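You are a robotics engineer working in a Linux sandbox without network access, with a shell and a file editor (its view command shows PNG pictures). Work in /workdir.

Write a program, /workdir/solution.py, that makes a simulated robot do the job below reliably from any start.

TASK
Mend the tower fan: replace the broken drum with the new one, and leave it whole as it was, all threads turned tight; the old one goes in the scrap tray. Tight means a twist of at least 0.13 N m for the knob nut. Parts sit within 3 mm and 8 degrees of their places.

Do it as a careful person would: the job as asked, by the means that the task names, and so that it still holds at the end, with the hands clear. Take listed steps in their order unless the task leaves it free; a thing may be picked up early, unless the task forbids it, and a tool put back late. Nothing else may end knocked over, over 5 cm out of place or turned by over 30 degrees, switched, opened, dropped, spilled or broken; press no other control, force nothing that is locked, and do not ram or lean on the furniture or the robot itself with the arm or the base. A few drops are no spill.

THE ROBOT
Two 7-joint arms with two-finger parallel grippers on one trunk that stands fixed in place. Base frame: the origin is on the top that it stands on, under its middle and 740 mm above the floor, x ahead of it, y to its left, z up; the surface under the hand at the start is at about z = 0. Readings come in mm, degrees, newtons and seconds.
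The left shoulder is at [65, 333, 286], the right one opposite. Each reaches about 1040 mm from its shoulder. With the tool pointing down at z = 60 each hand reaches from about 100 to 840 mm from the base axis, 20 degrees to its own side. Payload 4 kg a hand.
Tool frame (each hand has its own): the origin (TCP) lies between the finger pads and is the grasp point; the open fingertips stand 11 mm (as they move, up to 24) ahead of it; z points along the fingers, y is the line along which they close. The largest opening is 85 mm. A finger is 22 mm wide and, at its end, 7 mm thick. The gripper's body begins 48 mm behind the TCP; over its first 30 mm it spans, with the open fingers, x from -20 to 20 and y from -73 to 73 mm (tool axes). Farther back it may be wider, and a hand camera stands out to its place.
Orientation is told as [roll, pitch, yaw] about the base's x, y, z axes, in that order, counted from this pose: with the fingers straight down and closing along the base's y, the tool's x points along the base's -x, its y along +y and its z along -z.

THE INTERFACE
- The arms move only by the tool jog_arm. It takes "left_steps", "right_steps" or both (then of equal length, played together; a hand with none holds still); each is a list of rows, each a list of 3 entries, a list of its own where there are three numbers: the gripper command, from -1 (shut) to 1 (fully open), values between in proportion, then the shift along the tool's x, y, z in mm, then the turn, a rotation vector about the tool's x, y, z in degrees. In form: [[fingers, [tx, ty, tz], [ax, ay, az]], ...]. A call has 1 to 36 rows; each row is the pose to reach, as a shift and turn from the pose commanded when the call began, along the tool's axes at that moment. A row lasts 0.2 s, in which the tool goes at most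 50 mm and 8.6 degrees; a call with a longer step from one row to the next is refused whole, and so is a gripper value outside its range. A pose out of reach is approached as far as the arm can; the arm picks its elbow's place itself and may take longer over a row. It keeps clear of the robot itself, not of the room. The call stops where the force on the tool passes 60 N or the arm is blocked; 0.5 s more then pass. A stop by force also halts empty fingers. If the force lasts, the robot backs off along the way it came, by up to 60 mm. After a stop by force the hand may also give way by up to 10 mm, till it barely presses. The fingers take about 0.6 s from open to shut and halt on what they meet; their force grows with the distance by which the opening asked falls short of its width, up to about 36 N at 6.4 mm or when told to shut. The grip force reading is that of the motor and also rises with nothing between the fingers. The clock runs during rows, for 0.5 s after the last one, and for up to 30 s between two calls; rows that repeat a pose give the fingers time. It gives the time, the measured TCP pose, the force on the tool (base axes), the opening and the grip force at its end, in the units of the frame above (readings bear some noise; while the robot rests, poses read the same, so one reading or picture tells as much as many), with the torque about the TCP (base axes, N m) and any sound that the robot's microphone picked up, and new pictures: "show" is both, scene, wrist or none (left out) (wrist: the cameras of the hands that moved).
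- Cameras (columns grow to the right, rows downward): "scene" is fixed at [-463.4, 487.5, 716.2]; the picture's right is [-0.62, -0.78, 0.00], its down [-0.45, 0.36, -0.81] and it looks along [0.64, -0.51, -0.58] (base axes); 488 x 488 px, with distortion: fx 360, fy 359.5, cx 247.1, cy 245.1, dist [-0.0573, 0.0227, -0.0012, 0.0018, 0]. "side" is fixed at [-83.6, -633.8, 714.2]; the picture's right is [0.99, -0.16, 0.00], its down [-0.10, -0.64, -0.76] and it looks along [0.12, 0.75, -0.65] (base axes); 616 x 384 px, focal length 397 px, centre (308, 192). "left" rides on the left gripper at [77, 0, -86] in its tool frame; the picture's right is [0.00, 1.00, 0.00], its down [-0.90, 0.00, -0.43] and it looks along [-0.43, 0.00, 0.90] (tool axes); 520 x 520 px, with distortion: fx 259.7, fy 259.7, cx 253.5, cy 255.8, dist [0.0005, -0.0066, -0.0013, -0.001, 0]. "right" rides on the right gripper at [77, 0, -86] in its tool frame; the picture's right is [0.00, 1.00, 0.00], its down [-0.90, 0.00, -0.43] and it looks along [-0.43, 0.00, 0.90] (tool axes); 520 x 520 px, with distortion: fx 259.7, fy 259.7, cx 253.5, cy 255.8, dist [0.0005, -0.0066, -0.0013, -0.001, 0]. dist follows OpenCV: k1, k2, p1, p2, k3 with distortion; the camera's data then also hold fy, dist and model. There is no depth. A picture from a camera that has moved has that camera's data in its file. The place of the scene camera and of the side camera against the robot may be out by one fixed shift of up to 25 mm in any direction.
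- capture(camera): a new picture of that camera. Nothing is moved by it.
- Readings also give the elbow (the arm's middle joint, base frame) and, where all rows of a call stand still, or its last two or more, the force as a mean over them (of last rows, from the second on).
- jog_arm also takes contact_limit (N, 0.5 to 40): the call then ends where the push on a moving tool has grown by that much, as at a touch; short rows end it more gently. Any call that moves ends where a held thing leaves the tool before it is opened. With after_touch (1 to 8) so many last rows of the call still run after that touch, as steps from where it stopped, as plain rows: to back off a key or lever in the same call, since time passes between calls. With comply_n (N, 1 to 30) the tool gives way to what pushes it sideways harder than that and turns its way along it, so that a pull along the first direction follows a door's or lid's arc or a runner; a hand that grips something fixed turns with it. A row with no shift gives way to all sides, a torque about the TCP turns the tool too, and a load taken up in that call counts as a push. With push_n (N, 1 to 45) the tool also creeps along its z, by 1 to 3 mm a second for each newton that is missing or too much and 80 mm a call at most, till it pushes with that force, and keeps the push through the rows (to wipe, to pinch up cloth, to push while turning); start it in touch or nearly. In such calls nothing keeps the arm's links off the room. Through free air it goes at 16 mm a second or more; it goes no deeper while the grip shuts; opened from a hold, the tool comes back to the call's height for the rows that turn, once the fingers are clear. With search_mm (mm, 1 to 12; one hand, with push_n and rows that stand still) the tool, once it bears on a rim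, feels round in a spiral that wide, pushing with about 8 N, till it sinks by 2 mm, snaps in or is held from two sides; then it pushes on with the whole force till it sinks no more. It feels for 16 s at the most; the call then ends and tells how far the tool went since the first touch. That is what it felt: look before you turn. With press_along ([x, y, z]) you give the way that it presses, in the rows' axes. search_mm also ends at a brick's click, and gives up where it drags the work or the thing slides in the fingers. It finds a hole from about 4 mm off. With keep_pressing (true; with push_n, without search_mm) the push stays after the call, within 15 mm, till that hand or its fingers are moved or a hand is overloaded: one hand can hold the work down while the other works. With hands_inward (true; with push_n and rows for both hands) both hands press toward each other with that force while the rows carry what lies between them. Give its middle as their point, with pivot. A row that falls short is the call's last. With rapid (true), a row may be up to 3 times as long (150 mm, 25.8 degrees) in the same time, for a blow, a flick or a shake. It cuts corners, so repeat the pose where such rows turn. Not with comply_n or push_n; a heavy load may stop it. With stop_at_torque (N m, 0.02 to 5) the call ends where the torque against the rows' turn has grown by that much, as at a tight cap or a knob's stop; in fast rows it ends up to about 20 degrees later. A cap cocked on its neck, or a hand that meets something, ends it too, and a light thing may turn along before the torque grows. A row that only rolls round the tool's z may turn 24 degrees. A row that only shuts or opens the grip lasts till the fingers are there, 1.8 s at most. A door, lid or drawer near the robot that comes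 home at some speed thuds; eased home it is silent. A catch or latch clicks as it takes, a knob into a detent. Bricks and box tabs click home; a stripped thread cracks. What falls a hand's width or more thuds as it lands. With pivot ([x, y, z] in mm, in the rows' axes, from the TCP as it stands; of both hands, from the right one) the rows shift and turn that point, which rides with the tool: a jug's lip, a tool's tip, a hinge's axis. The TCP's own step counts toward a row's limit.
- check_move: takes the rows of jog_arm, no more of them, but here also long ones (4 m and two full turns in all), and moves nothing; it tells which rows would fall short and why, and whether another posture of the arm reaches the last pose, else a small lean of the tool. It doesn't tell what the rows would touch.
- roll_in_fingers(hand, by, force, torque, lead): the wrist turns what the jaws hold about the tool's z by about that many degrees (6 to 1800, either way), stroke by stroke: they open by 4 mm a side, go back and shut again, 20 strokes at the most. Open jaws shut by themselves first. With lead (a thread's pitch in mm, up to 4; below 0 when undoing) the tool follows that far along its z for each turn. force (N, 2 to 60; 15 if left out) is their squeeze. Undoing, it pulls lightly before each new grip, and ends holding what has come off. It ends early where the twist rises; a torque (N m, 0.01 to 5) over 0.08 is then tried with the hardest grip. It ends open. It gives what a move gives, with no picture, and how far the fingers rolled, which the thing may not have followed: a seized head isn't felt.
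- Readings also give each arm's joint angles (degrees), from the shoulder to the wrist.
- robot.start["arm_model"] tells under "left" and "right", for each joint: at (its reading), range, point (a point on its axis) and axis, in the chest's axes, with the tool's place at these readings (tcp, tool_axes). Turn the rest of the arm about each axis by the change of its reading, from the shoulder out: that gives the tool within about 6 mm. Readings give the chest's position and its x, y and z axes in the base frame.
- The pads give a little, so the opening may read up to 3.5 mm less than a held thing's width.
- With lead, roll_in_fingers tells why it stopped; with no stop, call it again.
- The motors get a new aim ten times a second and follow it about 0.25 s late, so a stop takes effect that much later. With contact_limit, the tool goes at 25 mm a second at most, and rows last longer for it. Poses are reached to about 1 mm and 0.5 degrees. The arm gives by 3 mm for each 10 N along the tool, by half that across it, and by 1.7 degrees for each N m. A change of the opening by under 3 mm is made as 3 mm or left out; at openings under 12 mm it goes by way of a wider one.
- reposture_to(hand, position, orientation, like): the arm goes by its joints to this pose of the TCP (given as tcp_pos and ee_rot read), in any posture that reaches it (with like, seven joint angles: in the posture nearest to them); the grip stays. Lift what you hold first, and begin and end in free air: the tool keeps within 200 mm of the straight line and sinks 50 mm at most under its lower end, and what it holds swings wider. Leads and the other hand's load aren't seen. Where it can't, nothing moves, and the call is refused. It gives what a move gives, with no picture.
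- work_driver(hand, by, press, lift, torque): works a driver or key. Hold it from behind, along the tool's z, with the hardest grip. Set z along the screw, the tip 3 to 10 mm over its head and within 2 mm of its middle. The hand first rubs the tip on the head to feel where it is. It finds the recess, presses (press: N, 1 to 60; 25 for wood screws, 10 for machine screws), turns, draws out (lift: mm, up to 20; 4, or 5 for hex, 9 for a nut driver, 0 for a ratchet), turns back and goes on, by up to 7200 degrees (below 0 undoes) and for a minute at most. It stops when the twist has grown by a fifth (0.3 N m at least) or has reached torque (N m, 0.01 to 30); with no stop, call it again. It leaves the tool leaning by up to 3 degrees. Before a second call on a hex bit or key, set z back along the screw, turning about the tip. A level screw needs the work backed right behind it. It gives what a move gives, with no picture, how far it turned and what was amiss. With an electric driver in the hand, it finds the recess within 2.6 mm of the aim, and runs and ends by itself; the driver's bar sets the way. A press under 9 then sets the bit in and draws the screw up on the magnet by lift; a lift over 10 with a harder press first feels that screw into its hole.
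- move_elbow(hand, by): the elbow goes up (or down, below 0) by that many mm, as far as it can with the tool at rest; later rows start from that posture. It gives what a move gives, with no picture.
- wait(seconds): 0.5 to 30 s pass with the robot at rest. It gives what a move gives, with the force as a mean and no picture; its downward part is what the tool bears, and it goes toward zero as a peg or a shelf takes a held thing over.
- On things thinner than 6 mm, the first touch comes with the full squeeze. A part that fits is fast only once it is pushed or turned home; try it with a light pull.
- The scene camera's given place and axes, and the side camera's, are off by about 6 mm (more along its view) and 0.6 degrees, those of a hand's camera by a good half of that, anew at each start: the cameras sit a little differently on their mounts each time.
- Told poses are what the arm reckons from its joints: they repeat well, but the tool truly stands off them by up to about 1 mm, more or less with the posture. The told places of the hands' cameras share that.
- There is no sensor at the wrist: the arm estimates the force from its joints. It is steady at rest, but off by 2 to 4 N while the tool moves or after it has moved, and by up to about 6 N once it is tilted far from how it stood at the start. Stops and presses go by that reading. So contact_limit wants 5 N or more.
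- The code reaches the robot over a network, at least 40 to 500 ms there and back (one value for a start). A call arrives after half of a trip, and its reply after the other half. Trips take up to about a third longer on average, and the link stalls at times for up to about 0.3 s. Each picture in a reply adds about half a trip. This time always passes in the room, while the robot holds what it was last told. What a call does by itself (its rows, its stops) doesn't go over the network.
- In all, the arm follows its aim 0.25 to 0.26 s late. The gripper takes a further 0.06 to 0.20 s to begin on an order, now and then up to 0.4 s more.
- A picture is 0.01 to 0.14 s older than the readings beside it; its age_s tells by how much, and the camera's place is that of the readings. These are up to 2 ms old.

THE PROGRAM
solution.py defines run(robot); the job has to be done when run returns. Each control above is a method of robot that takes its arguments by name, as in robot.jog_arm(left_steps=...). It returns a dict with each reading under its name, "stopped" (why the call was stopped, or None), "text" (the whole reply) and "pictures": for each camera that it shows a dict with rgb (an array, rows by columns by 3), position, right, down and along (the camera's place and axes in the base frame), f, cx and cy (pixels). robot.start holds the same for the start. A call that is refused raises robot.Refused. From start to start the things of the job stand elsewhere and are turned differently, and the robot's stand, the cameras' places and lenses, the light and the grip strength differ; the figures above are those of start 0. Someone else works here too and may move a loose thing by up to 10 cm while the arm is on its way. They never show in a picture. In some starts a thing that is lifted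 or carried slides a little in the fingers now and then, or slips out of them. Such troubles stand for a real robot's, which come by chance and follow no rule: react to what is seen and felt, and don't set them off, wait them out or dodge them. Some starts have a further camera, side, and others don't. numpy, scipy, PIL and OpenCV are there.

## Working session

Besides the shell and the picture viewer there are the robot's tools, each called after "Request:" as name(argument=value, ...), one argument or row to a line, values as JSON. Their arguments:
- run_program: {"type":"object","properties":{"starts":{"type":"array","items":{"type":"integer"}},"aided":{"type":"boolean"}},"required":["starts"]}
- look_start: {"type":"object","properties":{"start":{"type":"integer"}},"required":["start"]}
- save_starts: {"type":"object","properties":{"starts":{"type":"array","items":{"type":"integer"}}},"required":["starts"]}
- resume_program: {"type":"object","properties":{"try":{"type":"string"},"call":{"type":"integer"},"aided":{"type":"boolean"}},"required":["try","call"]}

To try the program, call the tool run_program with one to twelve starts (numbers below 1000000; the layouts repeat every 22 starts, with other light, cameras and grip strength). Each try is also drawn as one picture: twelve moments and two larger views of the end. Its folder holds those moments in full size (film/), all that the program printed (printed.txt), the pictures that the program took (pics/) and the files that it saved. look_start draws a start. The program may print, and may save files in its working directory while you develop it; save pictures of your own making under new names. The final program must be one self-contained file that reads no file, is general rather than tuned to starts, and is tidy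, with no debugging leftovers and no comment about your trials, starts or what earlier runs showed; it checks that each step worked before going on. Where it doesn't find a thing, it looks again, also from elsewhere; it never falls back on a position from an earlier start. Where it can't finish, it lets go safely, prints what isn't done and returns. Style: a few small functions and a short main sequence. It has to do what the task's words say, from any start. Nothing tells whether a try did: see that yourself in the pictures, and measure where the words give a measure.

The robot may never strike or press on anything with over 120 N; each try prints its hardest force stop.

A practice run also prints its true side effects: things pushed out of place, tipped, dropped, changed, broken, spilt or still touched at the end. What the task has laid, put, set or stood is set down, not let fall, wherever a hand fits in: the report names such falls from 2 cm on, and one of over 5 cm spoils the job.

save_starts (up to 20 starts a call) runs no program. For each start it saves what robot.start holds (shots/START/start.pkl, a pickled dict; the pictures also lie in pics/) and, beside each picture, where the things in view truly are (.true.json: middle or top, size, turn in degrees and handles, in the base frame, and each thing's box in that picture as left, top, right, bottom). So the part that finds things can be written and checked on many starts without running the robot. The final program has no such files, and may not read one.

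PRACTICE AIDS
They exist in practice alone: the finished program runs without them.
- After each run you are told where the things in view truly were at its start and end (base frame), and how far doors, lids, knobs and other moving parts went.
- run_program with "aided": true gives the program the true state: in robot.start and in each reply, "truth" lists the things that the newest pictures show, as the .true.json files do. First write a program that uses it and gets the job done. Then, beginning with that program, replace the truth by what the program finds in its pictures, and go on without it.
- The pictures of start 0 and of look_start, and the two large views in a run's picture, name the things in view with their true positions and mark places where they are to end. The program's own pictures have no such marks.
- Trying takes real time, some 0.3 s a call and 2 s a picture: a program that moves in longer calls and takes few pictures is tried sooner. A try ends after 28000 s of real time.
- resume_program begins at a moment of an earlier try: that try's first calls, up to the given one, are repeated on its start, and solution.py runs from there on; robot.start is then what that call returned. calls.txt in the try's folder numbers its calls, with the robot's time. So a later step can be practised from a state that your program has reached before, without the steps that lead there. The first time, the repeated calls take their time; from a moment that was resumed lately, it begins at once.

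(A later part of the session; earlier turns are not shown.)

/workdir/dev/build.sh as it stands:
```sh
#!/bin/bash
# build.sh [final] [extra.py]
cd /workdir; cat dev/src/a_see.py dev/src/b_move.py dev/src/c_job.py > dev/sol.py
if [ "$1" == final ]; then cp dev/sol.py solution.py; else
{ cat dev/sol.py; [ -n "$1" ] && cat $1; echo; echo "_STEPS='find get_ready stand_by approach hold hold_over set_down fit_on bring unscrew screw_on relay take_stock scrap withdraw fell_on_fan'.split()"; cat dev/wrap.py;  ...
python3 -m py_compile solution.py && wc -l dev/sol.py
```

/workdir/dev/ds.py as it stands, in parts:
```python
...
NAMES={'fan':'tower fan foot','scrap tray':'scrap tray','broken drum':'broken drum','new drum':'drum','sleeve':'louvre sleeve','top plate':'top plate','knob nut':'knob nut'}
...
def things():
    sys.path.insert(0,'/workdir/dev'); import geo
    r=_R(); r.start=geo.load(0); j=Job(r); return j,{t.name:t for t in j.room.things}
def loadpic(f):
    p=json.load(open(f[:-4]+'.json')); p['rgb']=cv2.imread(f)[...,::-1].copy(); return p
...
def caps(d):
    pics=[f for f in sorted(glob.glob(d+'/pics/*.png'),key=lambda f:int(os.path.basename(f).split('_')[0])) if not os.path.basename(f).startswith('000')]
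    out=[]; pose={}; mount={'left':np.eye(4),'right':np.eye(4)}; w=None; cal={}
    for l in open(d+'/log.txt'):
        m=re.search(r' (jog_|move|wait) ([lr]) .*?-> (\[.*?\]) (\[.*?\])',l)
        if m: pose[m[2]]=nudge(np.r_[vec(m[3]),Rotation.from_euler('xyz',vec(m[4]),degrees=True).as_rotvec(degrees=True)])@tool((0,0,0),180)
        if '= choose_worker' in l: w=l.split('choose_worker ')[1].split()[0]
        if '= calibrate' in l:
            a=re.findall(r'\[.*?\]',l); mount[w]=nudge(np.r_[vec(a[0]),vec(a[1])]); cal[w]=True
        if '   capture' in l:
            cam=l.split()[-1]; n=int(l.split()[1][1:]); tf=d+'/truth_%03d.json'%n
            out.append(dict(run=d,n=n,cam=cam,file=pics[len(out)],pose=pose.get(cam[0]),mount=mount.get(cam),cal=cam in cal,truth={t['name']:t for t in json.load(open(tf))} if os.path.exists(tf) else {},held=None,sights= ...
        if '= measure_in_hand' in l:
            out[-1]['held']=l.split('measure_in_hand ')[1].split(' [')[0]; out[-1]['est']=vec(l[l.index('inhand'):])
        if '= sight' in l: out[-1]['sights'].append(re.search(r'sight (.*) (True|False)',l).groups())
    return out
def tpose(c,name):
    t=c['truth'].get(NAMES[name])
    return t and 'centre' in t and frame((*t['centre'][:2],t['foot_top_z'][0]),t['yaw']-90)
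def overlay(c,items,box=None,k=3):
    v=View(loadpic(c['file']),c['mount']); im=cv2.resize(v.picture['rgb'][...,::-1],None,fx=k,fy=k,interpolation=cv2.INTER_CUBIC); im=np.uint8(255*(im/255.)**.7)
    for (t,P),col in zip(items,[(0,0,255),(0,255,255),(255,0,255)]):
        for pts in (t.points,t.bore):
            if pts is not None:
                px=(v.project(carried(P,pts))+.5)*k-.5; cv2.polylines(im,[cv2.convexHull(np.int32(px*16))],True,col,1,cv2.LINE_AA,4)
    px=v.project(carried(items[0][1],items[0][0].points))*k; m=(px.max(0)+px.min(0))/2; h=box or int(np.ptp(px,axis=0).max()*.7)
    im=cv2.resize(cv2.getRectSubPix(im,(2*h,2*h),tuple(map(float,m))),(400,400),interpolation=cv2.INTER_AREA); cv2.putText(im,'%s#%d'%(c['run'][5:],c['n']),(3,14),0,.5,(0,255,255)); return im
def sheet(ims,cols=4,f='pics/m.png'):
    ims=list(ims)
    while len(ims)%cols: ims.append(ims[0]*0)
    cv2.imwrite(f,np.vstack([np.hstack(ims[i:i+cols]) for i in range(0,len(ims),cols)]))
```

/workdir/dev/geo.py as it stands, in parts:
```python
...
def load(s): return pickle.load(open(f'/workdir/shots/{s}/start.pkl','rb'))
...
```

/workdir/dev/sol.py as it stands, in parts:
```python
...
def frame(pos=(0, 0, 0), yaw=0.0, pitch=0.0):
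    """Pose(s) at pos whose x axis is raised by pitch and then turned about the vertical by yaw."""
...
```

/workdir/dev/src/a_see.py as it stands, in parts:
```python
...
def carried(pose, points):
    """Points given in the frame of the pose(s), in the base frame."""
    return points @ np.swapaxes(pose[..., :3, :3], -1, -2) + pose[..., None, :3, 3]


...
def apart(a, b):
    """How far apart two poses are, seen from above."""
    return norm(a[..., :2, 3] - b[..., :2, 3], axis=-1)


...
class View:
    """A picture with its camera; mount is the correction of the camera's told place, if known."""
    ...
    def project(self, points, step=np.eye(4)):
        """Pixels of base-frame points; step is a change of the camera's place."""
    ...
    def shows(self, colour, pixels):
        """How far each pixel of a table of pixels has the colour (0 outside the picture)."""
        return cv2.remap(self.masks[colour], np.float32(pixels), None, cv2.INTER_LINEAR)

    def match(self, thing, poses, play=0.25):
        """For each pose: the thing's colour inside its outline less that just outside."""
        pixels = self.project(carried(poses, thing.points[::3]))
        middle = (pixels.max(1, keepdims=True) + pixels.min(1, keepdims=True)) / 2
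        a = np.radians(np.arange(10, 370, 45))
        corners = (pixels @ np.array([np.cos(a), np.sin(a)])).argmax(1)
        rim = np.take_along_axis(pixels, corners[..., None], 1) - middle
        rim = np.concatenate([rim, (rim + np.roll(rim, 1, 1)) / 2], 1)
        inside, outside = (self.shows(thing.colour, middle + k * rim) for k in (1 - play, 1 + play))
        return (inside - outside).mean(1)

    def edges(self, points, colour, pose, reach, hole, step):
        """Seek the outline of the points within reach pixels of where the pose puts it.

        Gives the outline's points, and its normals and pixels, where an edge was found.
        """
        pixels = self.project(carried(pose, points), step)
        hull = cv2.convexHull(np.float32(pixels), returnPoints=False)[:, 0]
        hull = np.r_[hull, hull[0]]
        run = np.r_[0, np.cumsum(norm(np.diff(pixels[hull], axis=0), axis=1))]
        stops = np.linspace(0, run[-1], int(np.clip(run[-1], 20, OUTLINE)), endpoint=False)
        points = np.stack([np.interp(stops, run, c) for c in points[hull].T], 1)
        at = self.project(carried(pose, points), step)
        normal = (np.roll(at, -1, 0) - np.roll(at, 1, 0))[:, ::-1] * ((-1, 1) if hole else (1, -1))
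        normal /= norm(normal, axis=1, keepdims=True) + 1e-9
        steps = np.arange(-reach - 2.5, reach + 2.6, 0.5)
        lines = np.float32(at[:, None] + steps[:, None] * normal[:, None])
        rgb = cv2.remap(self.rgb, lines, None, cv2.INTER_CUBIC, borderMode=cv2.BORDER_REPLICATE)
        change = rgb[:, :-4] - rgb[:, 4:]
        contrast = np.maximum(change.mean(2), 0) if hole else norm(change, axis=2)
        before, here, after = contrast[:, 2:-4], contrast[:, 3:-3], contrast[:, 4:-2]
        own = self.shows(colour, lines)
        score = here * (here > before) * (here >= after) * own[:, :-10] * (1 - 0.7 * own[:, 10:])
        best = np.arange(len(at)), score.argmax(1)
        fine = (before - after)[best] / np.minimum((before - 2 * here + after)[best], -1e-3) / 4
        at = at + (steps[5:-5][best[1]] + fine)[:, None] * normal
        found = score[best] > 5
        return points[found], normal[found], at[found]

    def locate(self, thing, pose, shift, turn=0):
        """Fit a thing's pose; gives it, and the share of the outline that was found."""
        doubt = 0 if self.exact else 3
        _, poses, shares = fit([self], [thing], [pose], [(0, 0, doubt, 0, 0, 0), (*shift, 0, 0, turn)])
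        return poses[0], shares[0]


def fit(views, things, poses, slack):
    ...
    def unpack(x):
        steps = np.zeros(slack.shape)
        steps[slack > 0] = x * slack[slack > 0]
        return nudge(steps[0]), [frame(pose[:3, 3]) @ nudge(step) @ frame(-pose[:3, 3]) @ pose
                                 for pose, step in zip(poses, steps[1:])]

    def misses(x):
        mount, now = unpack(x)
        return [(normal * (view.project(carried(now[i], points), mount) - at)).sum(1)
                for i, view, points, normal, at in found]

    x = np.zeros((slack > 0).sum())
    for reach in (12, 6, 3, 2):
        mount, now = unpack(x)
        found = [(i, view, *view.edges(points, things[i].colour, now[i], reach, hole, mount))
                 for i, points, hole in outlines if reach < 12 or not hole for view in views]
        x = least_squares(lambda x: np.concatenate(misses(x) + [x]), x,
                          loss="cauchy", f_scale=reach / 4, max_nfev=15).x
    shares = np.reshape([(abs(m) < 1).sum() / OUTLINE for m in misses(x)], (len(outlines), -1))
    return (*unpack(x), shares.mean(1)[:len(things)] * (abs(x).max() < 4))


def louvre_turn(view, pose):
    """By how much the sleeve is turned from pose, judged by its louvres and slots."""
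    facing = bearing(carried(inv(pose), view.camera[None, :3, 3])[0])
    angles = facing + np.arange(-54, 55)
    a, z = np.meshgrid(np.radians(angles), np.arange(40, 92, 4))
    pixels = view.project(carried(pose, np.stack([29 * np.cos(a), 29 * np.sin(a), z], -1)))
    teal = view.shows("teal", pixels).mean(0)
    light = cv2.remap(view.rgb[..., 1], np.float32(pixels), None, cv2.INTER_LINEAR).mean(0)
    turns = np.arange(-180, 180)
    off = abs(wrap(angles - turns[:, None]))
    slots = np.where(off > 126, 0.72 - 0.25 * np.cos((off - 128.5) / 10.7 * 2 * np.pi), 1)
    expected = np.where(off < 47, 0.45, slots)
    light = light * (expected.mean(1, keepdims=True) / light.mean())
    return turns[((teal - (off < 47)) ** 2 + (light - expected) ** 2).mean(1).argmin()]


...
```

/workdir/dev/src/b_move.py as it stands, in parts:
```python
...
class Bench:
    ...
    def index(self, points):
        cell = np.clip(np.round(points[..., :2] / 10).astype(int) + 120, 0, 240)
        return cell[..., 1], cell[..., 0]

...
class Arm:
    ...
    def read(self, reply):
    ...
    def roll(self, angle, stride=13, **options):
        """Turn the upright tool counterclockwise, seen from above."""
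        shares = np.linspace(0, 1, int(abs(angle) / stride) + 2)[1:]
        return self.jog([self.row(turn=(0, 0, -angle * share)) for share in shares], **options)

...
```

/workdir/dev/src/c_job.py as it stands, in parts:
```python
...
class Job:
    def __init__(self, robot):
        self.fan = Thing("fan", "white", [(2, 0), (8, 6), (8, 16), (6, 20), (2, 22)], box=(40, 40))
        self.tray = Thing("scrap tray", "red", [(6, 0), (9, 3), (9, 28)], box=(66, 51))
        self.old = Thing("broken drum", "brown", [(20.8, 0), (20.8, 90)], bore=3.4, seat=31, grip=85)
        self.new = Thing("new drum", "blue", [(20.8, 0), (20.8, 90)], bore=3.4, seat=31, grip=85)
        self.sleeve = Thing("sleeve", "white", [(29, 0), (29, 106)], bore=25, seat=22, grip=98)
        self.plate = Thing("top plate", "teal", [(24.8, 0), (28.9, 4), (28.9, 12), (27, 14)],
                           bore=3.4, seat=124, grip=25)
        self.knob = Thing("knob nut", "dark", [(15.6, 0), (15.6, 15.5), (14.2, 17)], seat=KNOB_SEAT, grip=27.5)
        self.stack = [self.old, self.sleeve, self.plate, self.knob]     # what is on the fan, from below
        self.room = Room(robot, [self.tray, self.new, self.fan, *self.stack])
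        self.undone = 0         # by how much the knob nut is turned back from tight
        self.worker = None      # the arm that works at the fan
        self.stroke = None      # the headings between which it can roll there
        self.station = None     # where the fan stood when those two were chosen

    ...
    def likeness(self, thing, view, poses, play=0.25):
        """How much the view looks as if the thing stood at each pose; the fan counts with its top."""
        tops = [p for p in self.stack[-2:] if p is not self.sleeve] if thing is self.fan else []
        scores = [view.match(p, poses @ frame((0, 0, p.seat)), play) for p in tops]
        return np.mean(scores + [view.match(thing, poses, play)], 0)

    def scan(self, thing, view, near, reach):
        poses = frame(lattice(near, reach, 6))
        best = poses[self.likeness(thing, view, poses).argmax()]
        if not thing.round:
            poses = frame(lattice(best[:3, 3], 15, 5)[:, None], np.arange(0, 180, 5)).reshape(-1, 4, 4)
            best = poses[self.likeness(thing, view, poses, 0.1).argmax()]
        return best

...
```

```bash
cd /workdir && sed -i "s/mount={'left':np.eye(4),'right':np.eye(4)}/mount={'left':None,'right':None}/" dev/ds.py && cat > dev/t7.py <<'EOF'
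exec(open('/workdir/dev/ds.py').read())
j,T=things(); ims=[]
for s,n in ((27,393),(27,206),(26,179),(40,474),(31,135),(27,None)):
    C=caps('runs/018_start%d'%s)
    if n is None:
        print([(c['n'],c['cam'],c['sights']) for c in C[:14]]); continue
    c=[c for c in C if c['n']==n][0]; t=c['truth']['scrap tray']; print(t['size'],t['centre'],t['yaw'])
    ims.append(overlay(c,[(T['scrap tray'],frame((*t['centre'][:2],0),t['yaw']))]))
sheet(ims,3)
EOF
python3 dev/t7.py; grep "fit\|sight\|route" runs/018_start27/log.txt | head -28 | cut -c8-130
```

```text
[150.0, 120.0, 28.0] [154.0, -174.0, 14.0] -104.0
[150.0, 120.0, 28.0] [154.0, -174.0, 14.0] -104.0
[150.0, 120.0, 28.0] [262.0, -379.0, 14.0] -55.0
[150.0, 120.0, 28.0] [66.0, -174.0, 14.0] -93.0
[150.0, 120.0, 28.0] [0.0, 172.0, 14.0] -87.0
[(7, 'left', [('scrap tray', 'False')]), (10, 'left', [('scrap tray', 'False')]), (15, 'right', [('scrap tray', 'False')]), (18, 'right', [('scrap tray', 'False')]), (21, 'left', [('scrap tray', 'False')]), (24, 'right', [('scrap tray', 'False')]), (27, 'right', [('scrap tray', 'False')]), (35, 'left', [('scrap tray', 'False')]), (36, 'scene', []), (37, 'right', []), (38, 'left', []), (39, 'side', []), (43, 'left', [('scrap tray', 'True')]), (46, 'left', [('new drum', 'True')])]
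#0 = route right 13 rows to [-10.0, 380.0, 390.0, 135.0, 0.0] cost [0.0, 0.0, 0.0, 0.0, 0.1] z [366, 376, 379, 382, 390] cp
#2 = route left 23 rows to [-75.0, 465.0, 320.0, 145.0, 0.0] cost [0.0, 0.0, 0.0, 0.0, 0.0, 0.0, 0.0, 0.2] z [339, 344, 350
#7    fit [('scrap tray', '[158.6, -174.6, 0.0] y76.2 t0.0', 0.0)] dz-12.6
#7 = sight scrap tray False None TRUE [154.0, -174.0] z0.0 y-104.0 t0 cpu 0.1
#7 = route left 3 rows to [-71.0, 400.0, 320.0, 141.0, 0.0] cost [0.0] z [320] cpu 0.5
#10    fit [('scrap tray', '[168.8, -124.5, 0.0] y76.1 t0.0', 0.33)] dz3.3
#10 = sight scrap tray False None TRUE [154.0, -174.0] z0.0 y-104.0 t0 cpu 0.1
#10 = route left 11 rows to [-20.0, 440.0, 390.0, 135.0, 0.0] cost [0.0, 0.0, 0.0, 0.0] z [333, 355, 376, 390] cpu 0.5
#12 = route right 15 rows to [73.0, 385.0, 292.0, 87.0, 25.0] cost [0.0, 0.0, 0.0, 0.0, 0.1] z [374, 358, 338, 314, 292] cp
#15    fit [('scrap tray', '[-38.0, -45.0, 0.0] y0.0 t0.0', 0.0)] dz0.0
#15 = sight scrap tray False None TRUE [154.0, -174.0] z0.0 y-104.0 t0 cpu 0.1
#15 = route right 6 rows to [42.0, 380.0, 320.0, 88.0, 0.0] cost [0.0, 0.1] z [306, 320] cpu 0.4
#18    fit [('scrap tray', '[248.8, -187.6, 0.0] y166.0 t0.0', 0.0)] dz28.4
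#18 = sight scrap tray False None TRUE [154.0, -174.0] z0.0 y-104.0 t0 cpu 0.2
#18 = route left 3 rows to [-20.0, 394.0, 320.0, 130.0, 0.0] cost [0.2] z [320] cpu 0.5
#21    fit [('scrap tray', '[491.5, 155.0, 0.0] y100.1 t0.0', 0.03)] dz-0.1
#21 = sight scrap tray False None TRUE [154.0, -174.0] z0.0 y-104.0 t0 cpu 0.1
#21 = route right 7 rows to [64.0, 475.0, 292.0, 46.0, 25.0] cost [0.0, 0.0, 0.1] z [315, 307, 292] cpu 0.5
#24    fit [('scrap tray', '[178.0, 135.0, 0.0] y0.0 t0.0', 0.0)] dz0.0
#24 = sight scrap tray False None TRUE [154.0, -174.0] z0.0 y-104.0 t0 cpu 0.1
#24 = route right 15 rows to [89.0, 328.0, 292.0, 131.0, 25.0] cost [0.0, 0.0, 0.0, 0.0, 0.0] z [326, 361, 385, 341, 292] c
#27    fit [('scrap tray', '[-110.0, -285.0, 0.0] y0.0 t0.0', 0.0)] dz0.0
#27 = sight scrap tray False None TRUE [154.0, -174.0] z0.0 y-104.0 t0 cpu 0.1
#27 = route right 18 rows to [-10.0, 440.0, 390.0, 135.0, 0.0] cost [0.0, 0.0, 0.0, 0.0, 0.0, 0.0] z [307, 322, 344, 365, 3
#29 = route left 27 rows to [-62.0, 578.0, 292.0, -28.0, 25.0] cost [0.0, 0.0, 0.0, 0.0, 0.0, 0.0, 0.0, 0.0, 0.1] z [415, 4
#35    fit [('scrap tray', '[310.0, -537.0, 0.0] y0.0 t0.0', 0.0)] dz0.0
#35 = sight scrap tray False None TRUE [154.0, -174.0] z0.0 y-104.0 t0 cpu 0.1
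#39 = route left 10 rows to [-59.0, 542.0, 292.0, -101.0, 25.0] cost [0.0, 0.0, 0.0, 0.0] z [303, 300, 295, 292] cpu 0.6
```

View /workdir/pics/m.png

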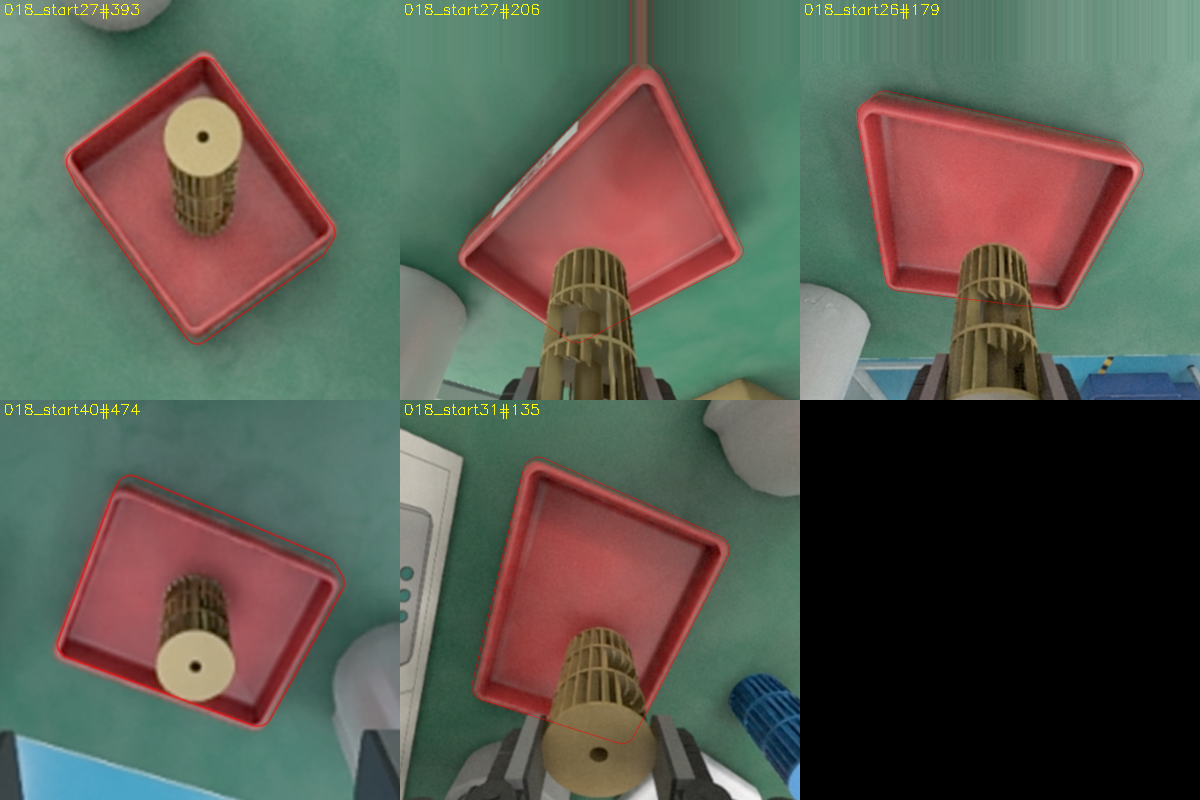

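```bash
cd /workdir && python3 - <<'EOF'
p='dev/src/a_see.py'; s=open(p).read()
s=s[:s.index("\n\ndef louvre_turn")]
open(p,'w').write(s)
p='dev/src/c_job.py'; s=open(p).read()
s=s.replace('"red", [(6, 0), (9, 3), (9, 28)], box=(66, 51))','"red", [(9, 25), (8, 28)], box=(66, 51))')
open(p,'w').write(s)
EOF
dev/build.sh; cat > dev/t8.py <<'EOF'
# positives / negatives of sight over recorded hand pictures
exec(open('/workdir/dev/ds.py').read())
import multiprocessing as mp; cv2.setNumThreads(1)
def one(d):
    j,T=things(); out=[]; rng=np.random.default_rng(0)
    for c in caps(d):
        if c['cam'] not in('left','right') or not c['truth']: continue
        v=View(loadpic(c['file']),c['mount'] if c['cal'] else None); C=v.camera
        P={n:tpose(c,n) for n in T}; P={n:p for n,p in P.items() if p is not None and p is not False}
        if 'scrap tray' in P: P['scrap tray']=frame((*P['scrap tray'][:2,3],0),c['truth']['scrap tray']['yaw'])
        j.stack=[T[n] for n in('broken drum','new drum','sleeve','top plate','knob nut') if n in P and 'fan' in P and apart(P[n],P['fan'])<4 and abs(P[n][2,3]-T[n].seat)<8]
        for n,t in T.items():
            if n in P and P[n][2,3]<6 and n!=c['held'] and any(n==a for a,b in c['sights']) and (abs(v.project(P[n][:3,3])-255)<230).all():
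                p,sh=v.locate(t,frame((*rng.normal(0,2,2),0))@P[n],(8,8,0),0 if t.round else 6)
                out.append(('pos',n,d,c['n'],c['cal'],float(C[2,3]),sh,float(j.likeness(t,v,p[None])[0]),float(apart(p,P[n]))))
            if rng.random()<.25:
                near=C[:3,3]+C[:3,2]*C[2,3]/-C[2,2]+np.r_[rng.normal(0,80,2),0]; near[2]=0
                p,sh=v.locate(t,j.scan(t,v,near,140),(8,8,0),0 if t.round else 6)
                if n not in P or (apart(p,P[n])>20 and P[n][2,3]<6): out.append(('neg',n,d,c['n'],c['cal'],float(C[2,3]),sh,float(j.likeness(t,v,p[None])[0]),p[:2,3].round().tolist()))
    return out
with mp.Pool(2) as Pl: R=sum(Pl.map(one,sorted(sum([glob.glob('runs/%s_start*'%r) for r in sys.argv[1:]],[]))),[])
pickle.dump(R,open('/tmp/t8.pkl','wb'))
for n in NAMES:
    p=[r for r in R if r[:2]==('pos',n)]; q=[r for r in R if r[:2]==('neg',n)]; f=lambda r:'%s#%d:%.2f/%.2f'%(r[2][6:].replace('_start',':'),r[3],r[6],r[7])
    print(n,len(p),'share',np.percentile([r[6] for r in p],[0,5,50]),'like',np.percentile([r[7] for r in p],[0,5,50]),'err cal',np.percentile([r[8] for r in p if r[4]],[50,95,100]))
    print('   worst pos',*[f(r) for r in sorted(p,key=lambda r:r[6]+r[7])[:5]]); print('   best neg',len(q),*[f(r) for r in sorted(q,key=lambda r:-r[6]-r[7])[:5]])
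EOF
export OPENBLAS_NUM_THREADS=1; time python3 dev/t8.py 017 018
```

```text
1110 dev/sol.py
fan 359 share [0.   0.7  0.72] like [0.37 0.48 0.75] err cal [0.78 1.37 2.13]
   worst pos 17:1#11:0.00/0.64 18:31#275:0.72/0.37 18:31#296:0.67/0.43 18:26#335:0.72/0.38 18:26#315:0.74/0.38
   best neg 150 18:43#213:0.46/0.94 17:0#147:0.57/0.69 18:23#168:0.25/0.92 17:0#170:0.24/0.88 18:32#188:0.24/0.88
scrap tray 94 share [0.   0.   0.84] like [0.31 0.56 0.93] err cal [1.84 3.8  4.  ]
   worst pos 18:27#24:0.00/0.31 18:27#35:0.00/0.58 18:40#498:0.00/0.81 18:27#21:0.00/0.94 18:36#323:0.00/0.94
   best neg 287 18:26#235:0.39/0.50 18:35#116:0.35/0.46 18:31#3:0.30/0.50 17:8#3:0.28/0.50 18:34#187:0.08/0.69
broken drum 72 share [0.   0.75 0.9 ] like [0.94 0.97 1.  ] err cal [0.75 1.81 3.07]
   worst pos 17:1#157:0.00/1.00 18:32#155:0.72/1.00 17:0#147:0.73/1.00 18:27#393:0.79/0.95 18:32#170:0.74/1.00
   best neg 157 18:23#162:0.38/0.69 18:40#476:0.34/0.52 18:34#238:0.16/0.38 17:8#218:0.07/0.44 18:43#311:0.14/0.35
new drum 51 share [0.46 0.72 0.92] like [0.81 0.91 1.  ] err cal [0.67 1.75 2.04]
   worst pos 18:32#173:0.46/0.81 18:40#8:0.61/0.86 18:32#191:0.65/0.97 18:31#6:0.82/0.96 17:17#8:0.79/1.00
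   best neg 137 18:27#65:0.48/0.94 17:0#156:0.25/0.94 18:43#210:0.23/0.86 18:26#222:0.37/0.61 17:21#434:0.37/0.57
sleeve 75 share [0.67 0.8  0.93] like [0.42 0.51 0.62] err cal [0.84 1.55 1.84]
   worst pos 18:23#199:0.67/0.42 18:43#273:0.80/0.50 17:17#123:0.82/0.53 18:43#346:0.81/0.57 18:27#173:0.85/0.54
   best neg 72 18:23#168:0.39/0.94 17:0#156:0.42/0.88 17:0#191:0.30/0.88 17:6#126:0.53/0.62 17:3#131:0.28/0.80
top plate 42 share [0.48 0.63 0.75] like [0.56 0.71 1.  ] err cal [0.79 1.38 4.04]
   worst pos 18:36#125:0.71/0.56 18:32#295:0.48/0.80 18:36#235:0.62/0.66 17:3#109:0.73/0.71 17:17#229:0.68/0.78
   best neg 137 18:35#253:0.40/0.89 18:43#334:0.43/0.81 18:35#297:0.53/0.61 18:31#218:0.48/0.65 18:35#317:0.62/0.52
knob nut 37 share [0.49 0.54 0.72] like [0.92 0.99 1.  ] err cal [1.05 1.88 2.17]
   worst pos 17:3#89:0.54/0.92 18:24#89:0.49/0.99 18:40#350:0.53/1.00 17:7#143:0.54/1.00 17:2#90:0.55/1.00
   best neg 142 18:27#310:0.52/1.00 17:3#187:0.33/0.91 18:36#132:0.36/0.71 17:8#212:0.35/0.71 17:21#469:0.41/0.61
real	3m18.265s
user	6m0.581s
sys	0m12.153s
```

```bash
cd /workdir && cat > dev/t9.py <<'EOF'
exec(open('/workdir/dev/ds.py').read())
j,T=things(); R=pickle.load(open('/tmp/t8.pkl','rb')); ims=[]
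for n,k in (('fan',2),('new drum',2),('sleeve',3),('top plate',4),('knob nut',1)):
    for r in sorted([r for r in R if r[:2]==('neg',n)],key=lambda r:-r[6]-r[7])[:k]:
        c=[c for c in caps(r[2]) if c['n']==r[3]][0]; im=overlay(c,[(T[n],frame((*r[8],0)))],box=330); cv2.putText(im,'%s %.2f %.2f'%(n,r[6],r[7]),(3,32),0,.55,(0,255,255)); ims.append(cv2.resize(im,(300,300),interpolation=cv2.INTER_AREA))
sheet(ims,4)
print([(r[1],r[2][5:],r[3],r[4],round(r[5])) for r in R if r[0]=='pos' and r[6]==0])
EOF
python3 dev/t9.py
```

```text
[('fan', '017_start1', 11, False, 405), ('broken drum', '017_start1', 157, False, 405), ('scrap tray', '018_start26', 198, False, 402), ('scrap tray', '018_start26', 235, False, 402), ('scrap tray', '018_start27', 21, False, 406), ('scrap tray', '018_start27', 24, False, 401), ('scrap tray', '018_start27', 35, False, 402), ('scrap tray', '018_start36', 323, False, 410), ('scrap tray', '018_start40', 481, False, 406), ('scrap tray', '018_start40', 498, False, 402)]
```

View /workdir/pics/m.png

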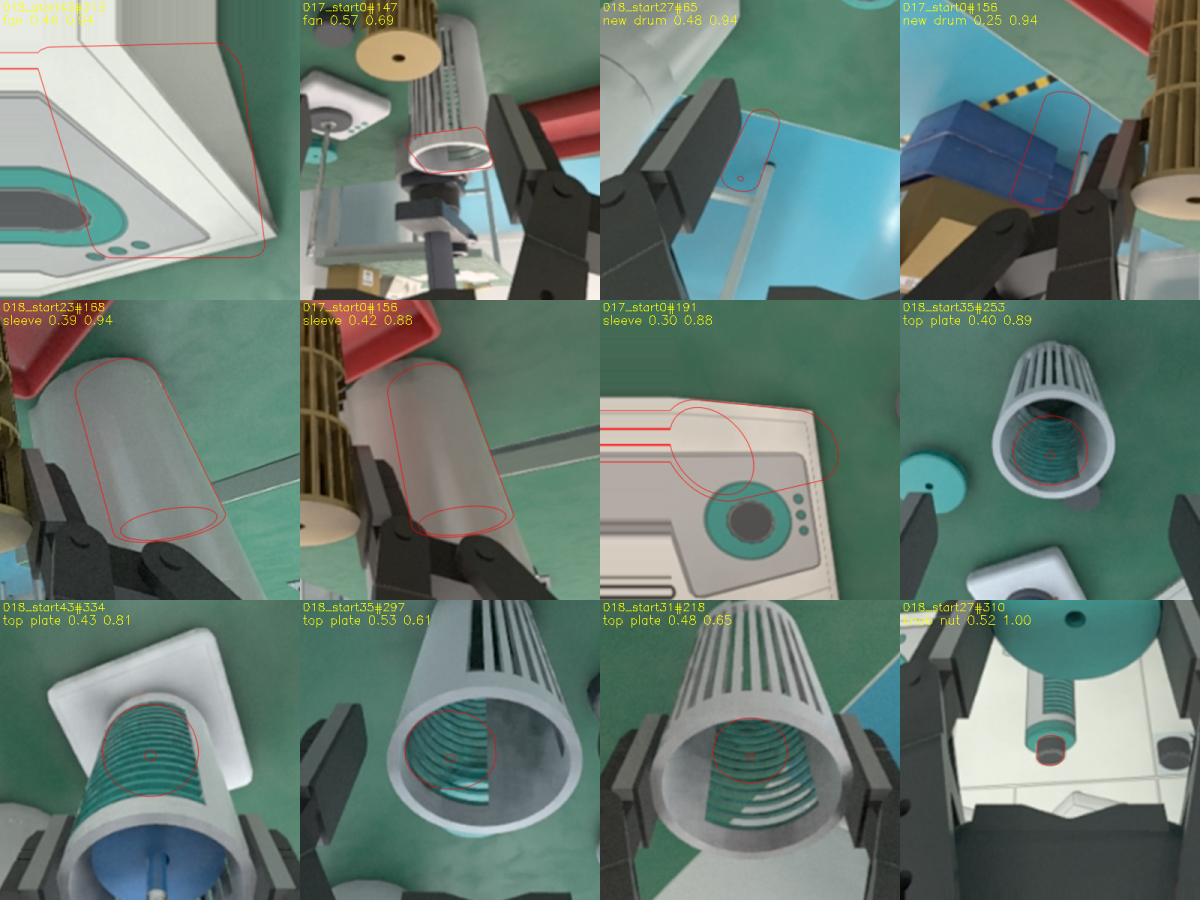

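```bash
cd /workdir && python3 - <<'EOF'
p='dev/src/a_see.py'; s=open(p).read()
old=s[s.index('    def match(self, thing, poses, play=0.25):'):s.index('    def edges(')]
new='''    def match(self, thing, poses, play=0.25):
        """For each pose: along how much of its outline the thing's colour meets that of the ground."""
        pixels = self.project(carried(poses, thing.points[::3]))
        middle = (pixels.max(1, keepdims=True) + pixels.min(1, keepdims=True)) / 2
        a = np.radians(np.arange(10, 370, 45))
        corners = (pixels @ np.array([np.cos(a), np.sin(a)])).argmax(1)
        rim = np.take_along_axis(pixels, corners[..., None], 1) - middle
        rim = np.concatenate([rim, (rim + np.roll(rim, 1, 1)) / 2], 1)
        inside, outside = middle + (1 - play) * rim, middle + (1 + play) * rim
        ground = self.shows("green", outside) + self.shows("red", outside) * (thing.colour != "red")
        if poses[0, 2, 3] > 100:        # on top of the fan any other colour will do
            ground = 1 - self.shows(thing.colour, outside)
        return (self.shows(thing.colour, inside) * ground).mean(1)

'''
s=s.replace(old,new)
s=s.replace('''        x = least_squares(lambda x: np.concatenate(misses(x) + [x]), x,
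                          loss''','''        x = least_squares(lambda x: np.concatenate(misses(x) + [x]), x, bounds=(-2.5, 2.5),
                          loss''')
s=s.replace("return (*unpack(x), shares.mean(1)[:len(things)] * (abs(x).max() < 4))","return (*unpack(x), shares.mean(1)[:len(things)])")
open(p,'w').write(s)
p='dev/src/c_job.py'; s=open(p).read()
s=s.replace("tops = [p for p in self.stack[-2:] if p is not self.sleeve] if thing is self.fan else []","tops = [part for part in self.stack if part.seat > 100 and thing is self.fan]")
open(p,'w').write(s)
EOF
dev/build.sh; sed -i 's/key=lambda r:r\[6\]+r\[7\]/key=lambda r:r[6]*r[7]/; s/key=lambda r:-r\[6\]-r\[7\]/key=lambda r:-r[6]*r[7]/' dev/t8.py dev/t9.py; export OPENBLAS_NUM_THREADS=1; time python3 dev/t8.py 017 018
```

```text
1113 dev/sol.py
fan 359 share [0.64 0.7  0.72] like [0.47 0.64 0.75] err cal [0.78 1.37 2.13]
   worst pos 17:17#259:0.72/0.47 17:19#214:0.72/0.50 17:21#539:0.71/0.53 17:11#29:0.64/0.60 18:29#318:0.72/0.55
   best neg 149 17:21#449:0.50/0.75 18:26#215:0.52/0.63 18:23#135:0.30/0.74 17:17#229:0.41/0.50 18:32#259:0.27/0.76
scrap tray 94 share [0.38 0.56 0.84] like [0.31 0.5  0.85] err cal [1.84 3.8  4.01]
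   worst pos 18:27#24:0.38/0.31 17:17#156:0.76/0.38 18:23#168:0.66/0.44 18:27#409:0.49/0.59 18:32#165:0.68/0.44
   best neg 289 18:43#3:0.61/0.69 18:27#425:0.44/0.50 18:31#161:0.35/0.44 17:19#3:0.16/0.75 18:43#205:0.23/0.50
broken drum 72 share [0.65 0.75 0.91] like [0.56 0.75 0.95] err cal [0.75 1.81 3.07]
   worst pos 18:32#155:0.72/0.69 18:23#158:0.80/0.62 18:24#145:0.90/0.56 17:0#147:0.73/0.75 18:43#195:0.75/0.75
   best neg 158 18:40#476:0.31/0.34 18:23#162:0.38/0.24 18:32#170:0.30/0.25 17:19#170:0.17/0.30 17:8#218:0.09/0.44
new drum 51 share [0.46 0.73 0.92] like [0.66 0.71 0.94] err cal [0.67 1.75 2.04]
   worst pos 18:32#173:0.46/0.81 18:40#8:0.61/0.74 18:31#6:0.82/0.71 17:19#143:0.85/0.71 18:34#8:0.88/0.70
   best neg 138 18:27#37:0.30/0.33 18:43#141:0.26/0.31 17:21#464:0.24/0.31 17:0#161:0.17/0.39 17:19#132:0.13/0.42
sleeve 75 share [0.67 0.8  0.93] like [0.35 0.43 0.61] err cal [0.84 1.55 1.84]
   worst pos 17:6#126:0.86/0.39 17:2#124:0.97/0.35 17:6#170:0.87/0.41 17:17#123:0.82/0.44 18:24#127:0.96/0.42
   best neg 70 18:23#168:0.40/0.61 17:0#156:0.39/0.56 18:43#177:0.51/0.38 17:7#181:0.38/0.44 17:3#131:0.42/0.38
top plate 42 share [0.47 0.63 0.75] like [0.56 0.68 1.  ] err cal [0.79 1.38 4.04]
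   worst pos 18:32#295:0.47/0.68 18:36#125:0.71/0.56 18:36#235:0.62/0.66 17:3#109:0.73/0.70 17:8#155:0.76/0.68
   best neg 132 18:43#427:0.34/0.51 18:43#308:0.30/0.38 18:43#343:0.28/0.36 18:35#253:0.40/0.24 18:43#303:0.34/0.24
knob nut 37 share [0.49 0.54 0.72] like [0.92 0.99 1.  ] err cal [1.05 1.88 2.18]
   worst pos 18:24#89:0.49/0.99 17:3#89:0.54/0.92 18:40#350:0.53/1.00 17:7#143:0.54/1.00 17:2#90:0.55/1.00
   best neg 139 18:27#161:0.38/0.49 17:6#188:0.33/0.56 17:1#144:0.41/0.44 18:31#260:0.33/0.55 18:36#245:0.34/0.52
real	2m52.931s
user	5m25.715s
sys	0m5.073s
```

```bash
cd /workdir && W=170 dev/lg 018 40 298 311 | grep -v "jog_\|route"; for s in runs/018_start*; do grep -h "measure_in_hand top plate\|measure_in_hand knob" $s/log.txt | head -0; done; python3 - <<'EOF'
import re,glob,ast,numpy as np
# first (z fixed) and later fits: share of 'usual' and error against truth
for name in ('top plate','knob nut','sleeve','new drum'):
    out=[]
    for f in sorted(glob.glob('/workdir/runs/018_start*/log.txt')):
        L=open(f).read().split('\n')
        for i,l in enumerate(L):
            if '= measure_in_hand '+name in l and any('> hold ' in x for x in L[i-5:i]) and 'TRUE' in l:
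                u=ast.literal_eval(L[i-2][L[i-2].index('['):L[i-2].rindex(']')+1])[0]; fr=ast.literal_eval(L[i-1][L[i-1].index('['):L[i-1].rindex(']')+1])[0]
                P=lambda s:np.array(ast.literal_eval(s[s.index('['):s.index(']')+1])); t=P(l[l.index('TRUE'):])
                out.append((u[2],np.linalg.norm(P(u[1])[:2]-t),fr[2],np.linalg.norm(P(fr[1])[:2]-t),P(fr[1])[2]-P(u[1])[2]))
    print(name,len(out),'cols: share_fix err_fix share_free err_free dz'); print(np.percentile(out,[0,10,50,90,100],axis=0).round(2))
EOF
grep -h "holds\|comes_off" runs/018_start*/log.txt | cut -c8-50 | awk '{printf "%s %s %s; ",$3,$4,$6}'; echo; grep -h -B3 "= holds" runs/018_start*/log.txt | grep -o "Tz [-0-9.]*\|holds [A-Za-z]*" | tr '\n' ' ' | sed 's/Tz //g'
```

```text
 551.6 #298 fit [('fan','[121.3,189.6,0] y-159.8 t0.0',0.72)] 
 551.6 #298 = sight fan True [121.3,189.6,0] y-159.8 t0.0 TRUE [122,190] z0.0 y-70.0 t0
 551.6 #298 > bring top plate on_fan
 551.6 #298 = plan top plate cost 0.3 right [0,0,25] y140.0 t0.0
 551.6 #298 > approach right top plate 
 555.5 #301 fit [('top plate','[255.7,247.7,0] y-170.0 t0.0',0.72)] 
 555.5 #301 = sight top plate True [255.7,247.7,0] y-170.0 t0.0 TRUE [256,248] z0.0 y-80.0 t0
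 560.6 #305 fit [('top plate','[256.1,247.9,0] y-170.0 t0.0',0.62)] 
 563.1 #306 > hold right top plate
 563.1 #307 fit [('top plate','[255.8,247.7,-0] y-170.0 t0.0',0.56)] 
 563.1 #307 fit [('top plate','[250.9,250.3,-4.7] y-170.0 t0.0',0.77)] 
 563.1 #307 = measure_in_hand top plate [250.9,250.3,-4.7] y-170.0 t0.0 inhand [-5.8,0.1,29.9] y139.8 t0.1 TRUE [256,248] z0.0 y-80.0 t0
 565.3 #308 > hold_over right on_fan
 569.0 #311 fit [('top plate','[121.7,189.5,168.2] y-159.8 t0.5',0.57)] 
 569.0 #311 fit [('top plate','[127.2,187.6,173.2] y-159.8 t0.5',0.65)] 
 569.0 #311 = measure_in_hand top plate [121.7,189.5,168.2] y-159.8 t0.5 inhand [-5.8,0.1,29.7] y139.8 t0.1 TRUE [126,188] z173.0 y-69.0 t0
 569.0 #311 fit [('fan','[121.3,189.6,0] y-159.7 t0.0',0.72)] 
 569.0 #311 = sight fan True [121.3,189.6,0] y-159.7 t0.0 TRUE [122,190] z0.0 y-70.0 t0
 569.0 #311 > fit_on right 
top plate 22 cols: share_fix err_fix share_free err_free dz
[[ 0.48  0.1   0.48  0.14 -5.2 ]
 [ 0.54  0.21  0.55  0.68 -4.6 ]
 [ 0.67  0.75  0.76  1.6  -2.4 ]
 [ 0.83  1.2   0.88  5.78  0.7 ]
 [ 0.88  1.49  0.88  6.13  1.2 ]]
knob nut 21 cols: share_fix err_fix share_free err_free dz
[[ 0.45  0.22  0.37  0.22 -0.9 ]
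 [ 0.57  0.36  0.57  0.36 -0.3 ]
 [ 0.69  0.85  0.69  1.03  0.2 ]
 [ 0.81  1.51  0.82  1.44  1.2 ]
 [ 0.82  1.84  0.82 12.35 13.2 ]]
sleeve 40 cols: share_fix err_fix share_free err_free dz
[[ 0.14  0.1   0.51  0.14 -2.1 ]
 [ 0.26  0.5   0.55  0.39 -1.2 ]
 [ 0.53  1.2   0.7   0.85 -0.6 ]
 [ 0.79  1.96  0.88  1.62 -0.1 ]
 [ 0.87  3.21  0.9   2.2   0.2 ]]
new drum 14 cols: share_fix err_fix share_free err_free dz
[[ 0.38  0.1   0.47  0.45 -5.8 ]
 [ 0.42  0.35  0.51  0.61 -3.72]
 [ 0.56  0.82  0.68  0.95 -1.2 ]
 [ 0.65  1.56  0.8   1.36 -0.73]
 [ 0.71  1.84  0.81  3.22 -0.5 ]]
comes_off True 2160; holds True -44; comes_off True 2160; holds True -39; comes_off True 2160; holds True -23; comes_off True 2160; holds True -27; comes_off True 2160; holds False 340; holds False -24; holds False -35; holds True -54; comes_off True 2160; holds False 973; holds False -34; holds True -52; comes_off True 2160; comes_off True 2160; holds True -25; comes_off True 2160; comes_off True 2160; holds True -45; comes_off True 2160; holds False 780; holds True -32; comes_off True 2160; 
0.29 0.34 0.16 holds True 0.19 0.32 0.35 holds True 0.3 0.33 0.35 holds True 0.44 0.46 0.57 holds True -0.03 -0.08 -0.07 holds False 0.06 0.16 0.17 holds False 0.18 0.14 0.33 holds False 0.45 0.49 0.34 holds True -0.11 0.23 0.09 holds False 0.16 0.19 0.01 holds False 0.34 0.57 0.37 holds True 0.15 0.42 0.32 holds True 0.18 0.36 0.34 holds True 0.01 0.09 -0.11 holds False 0.38 0.33 0.29 holds True 
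```

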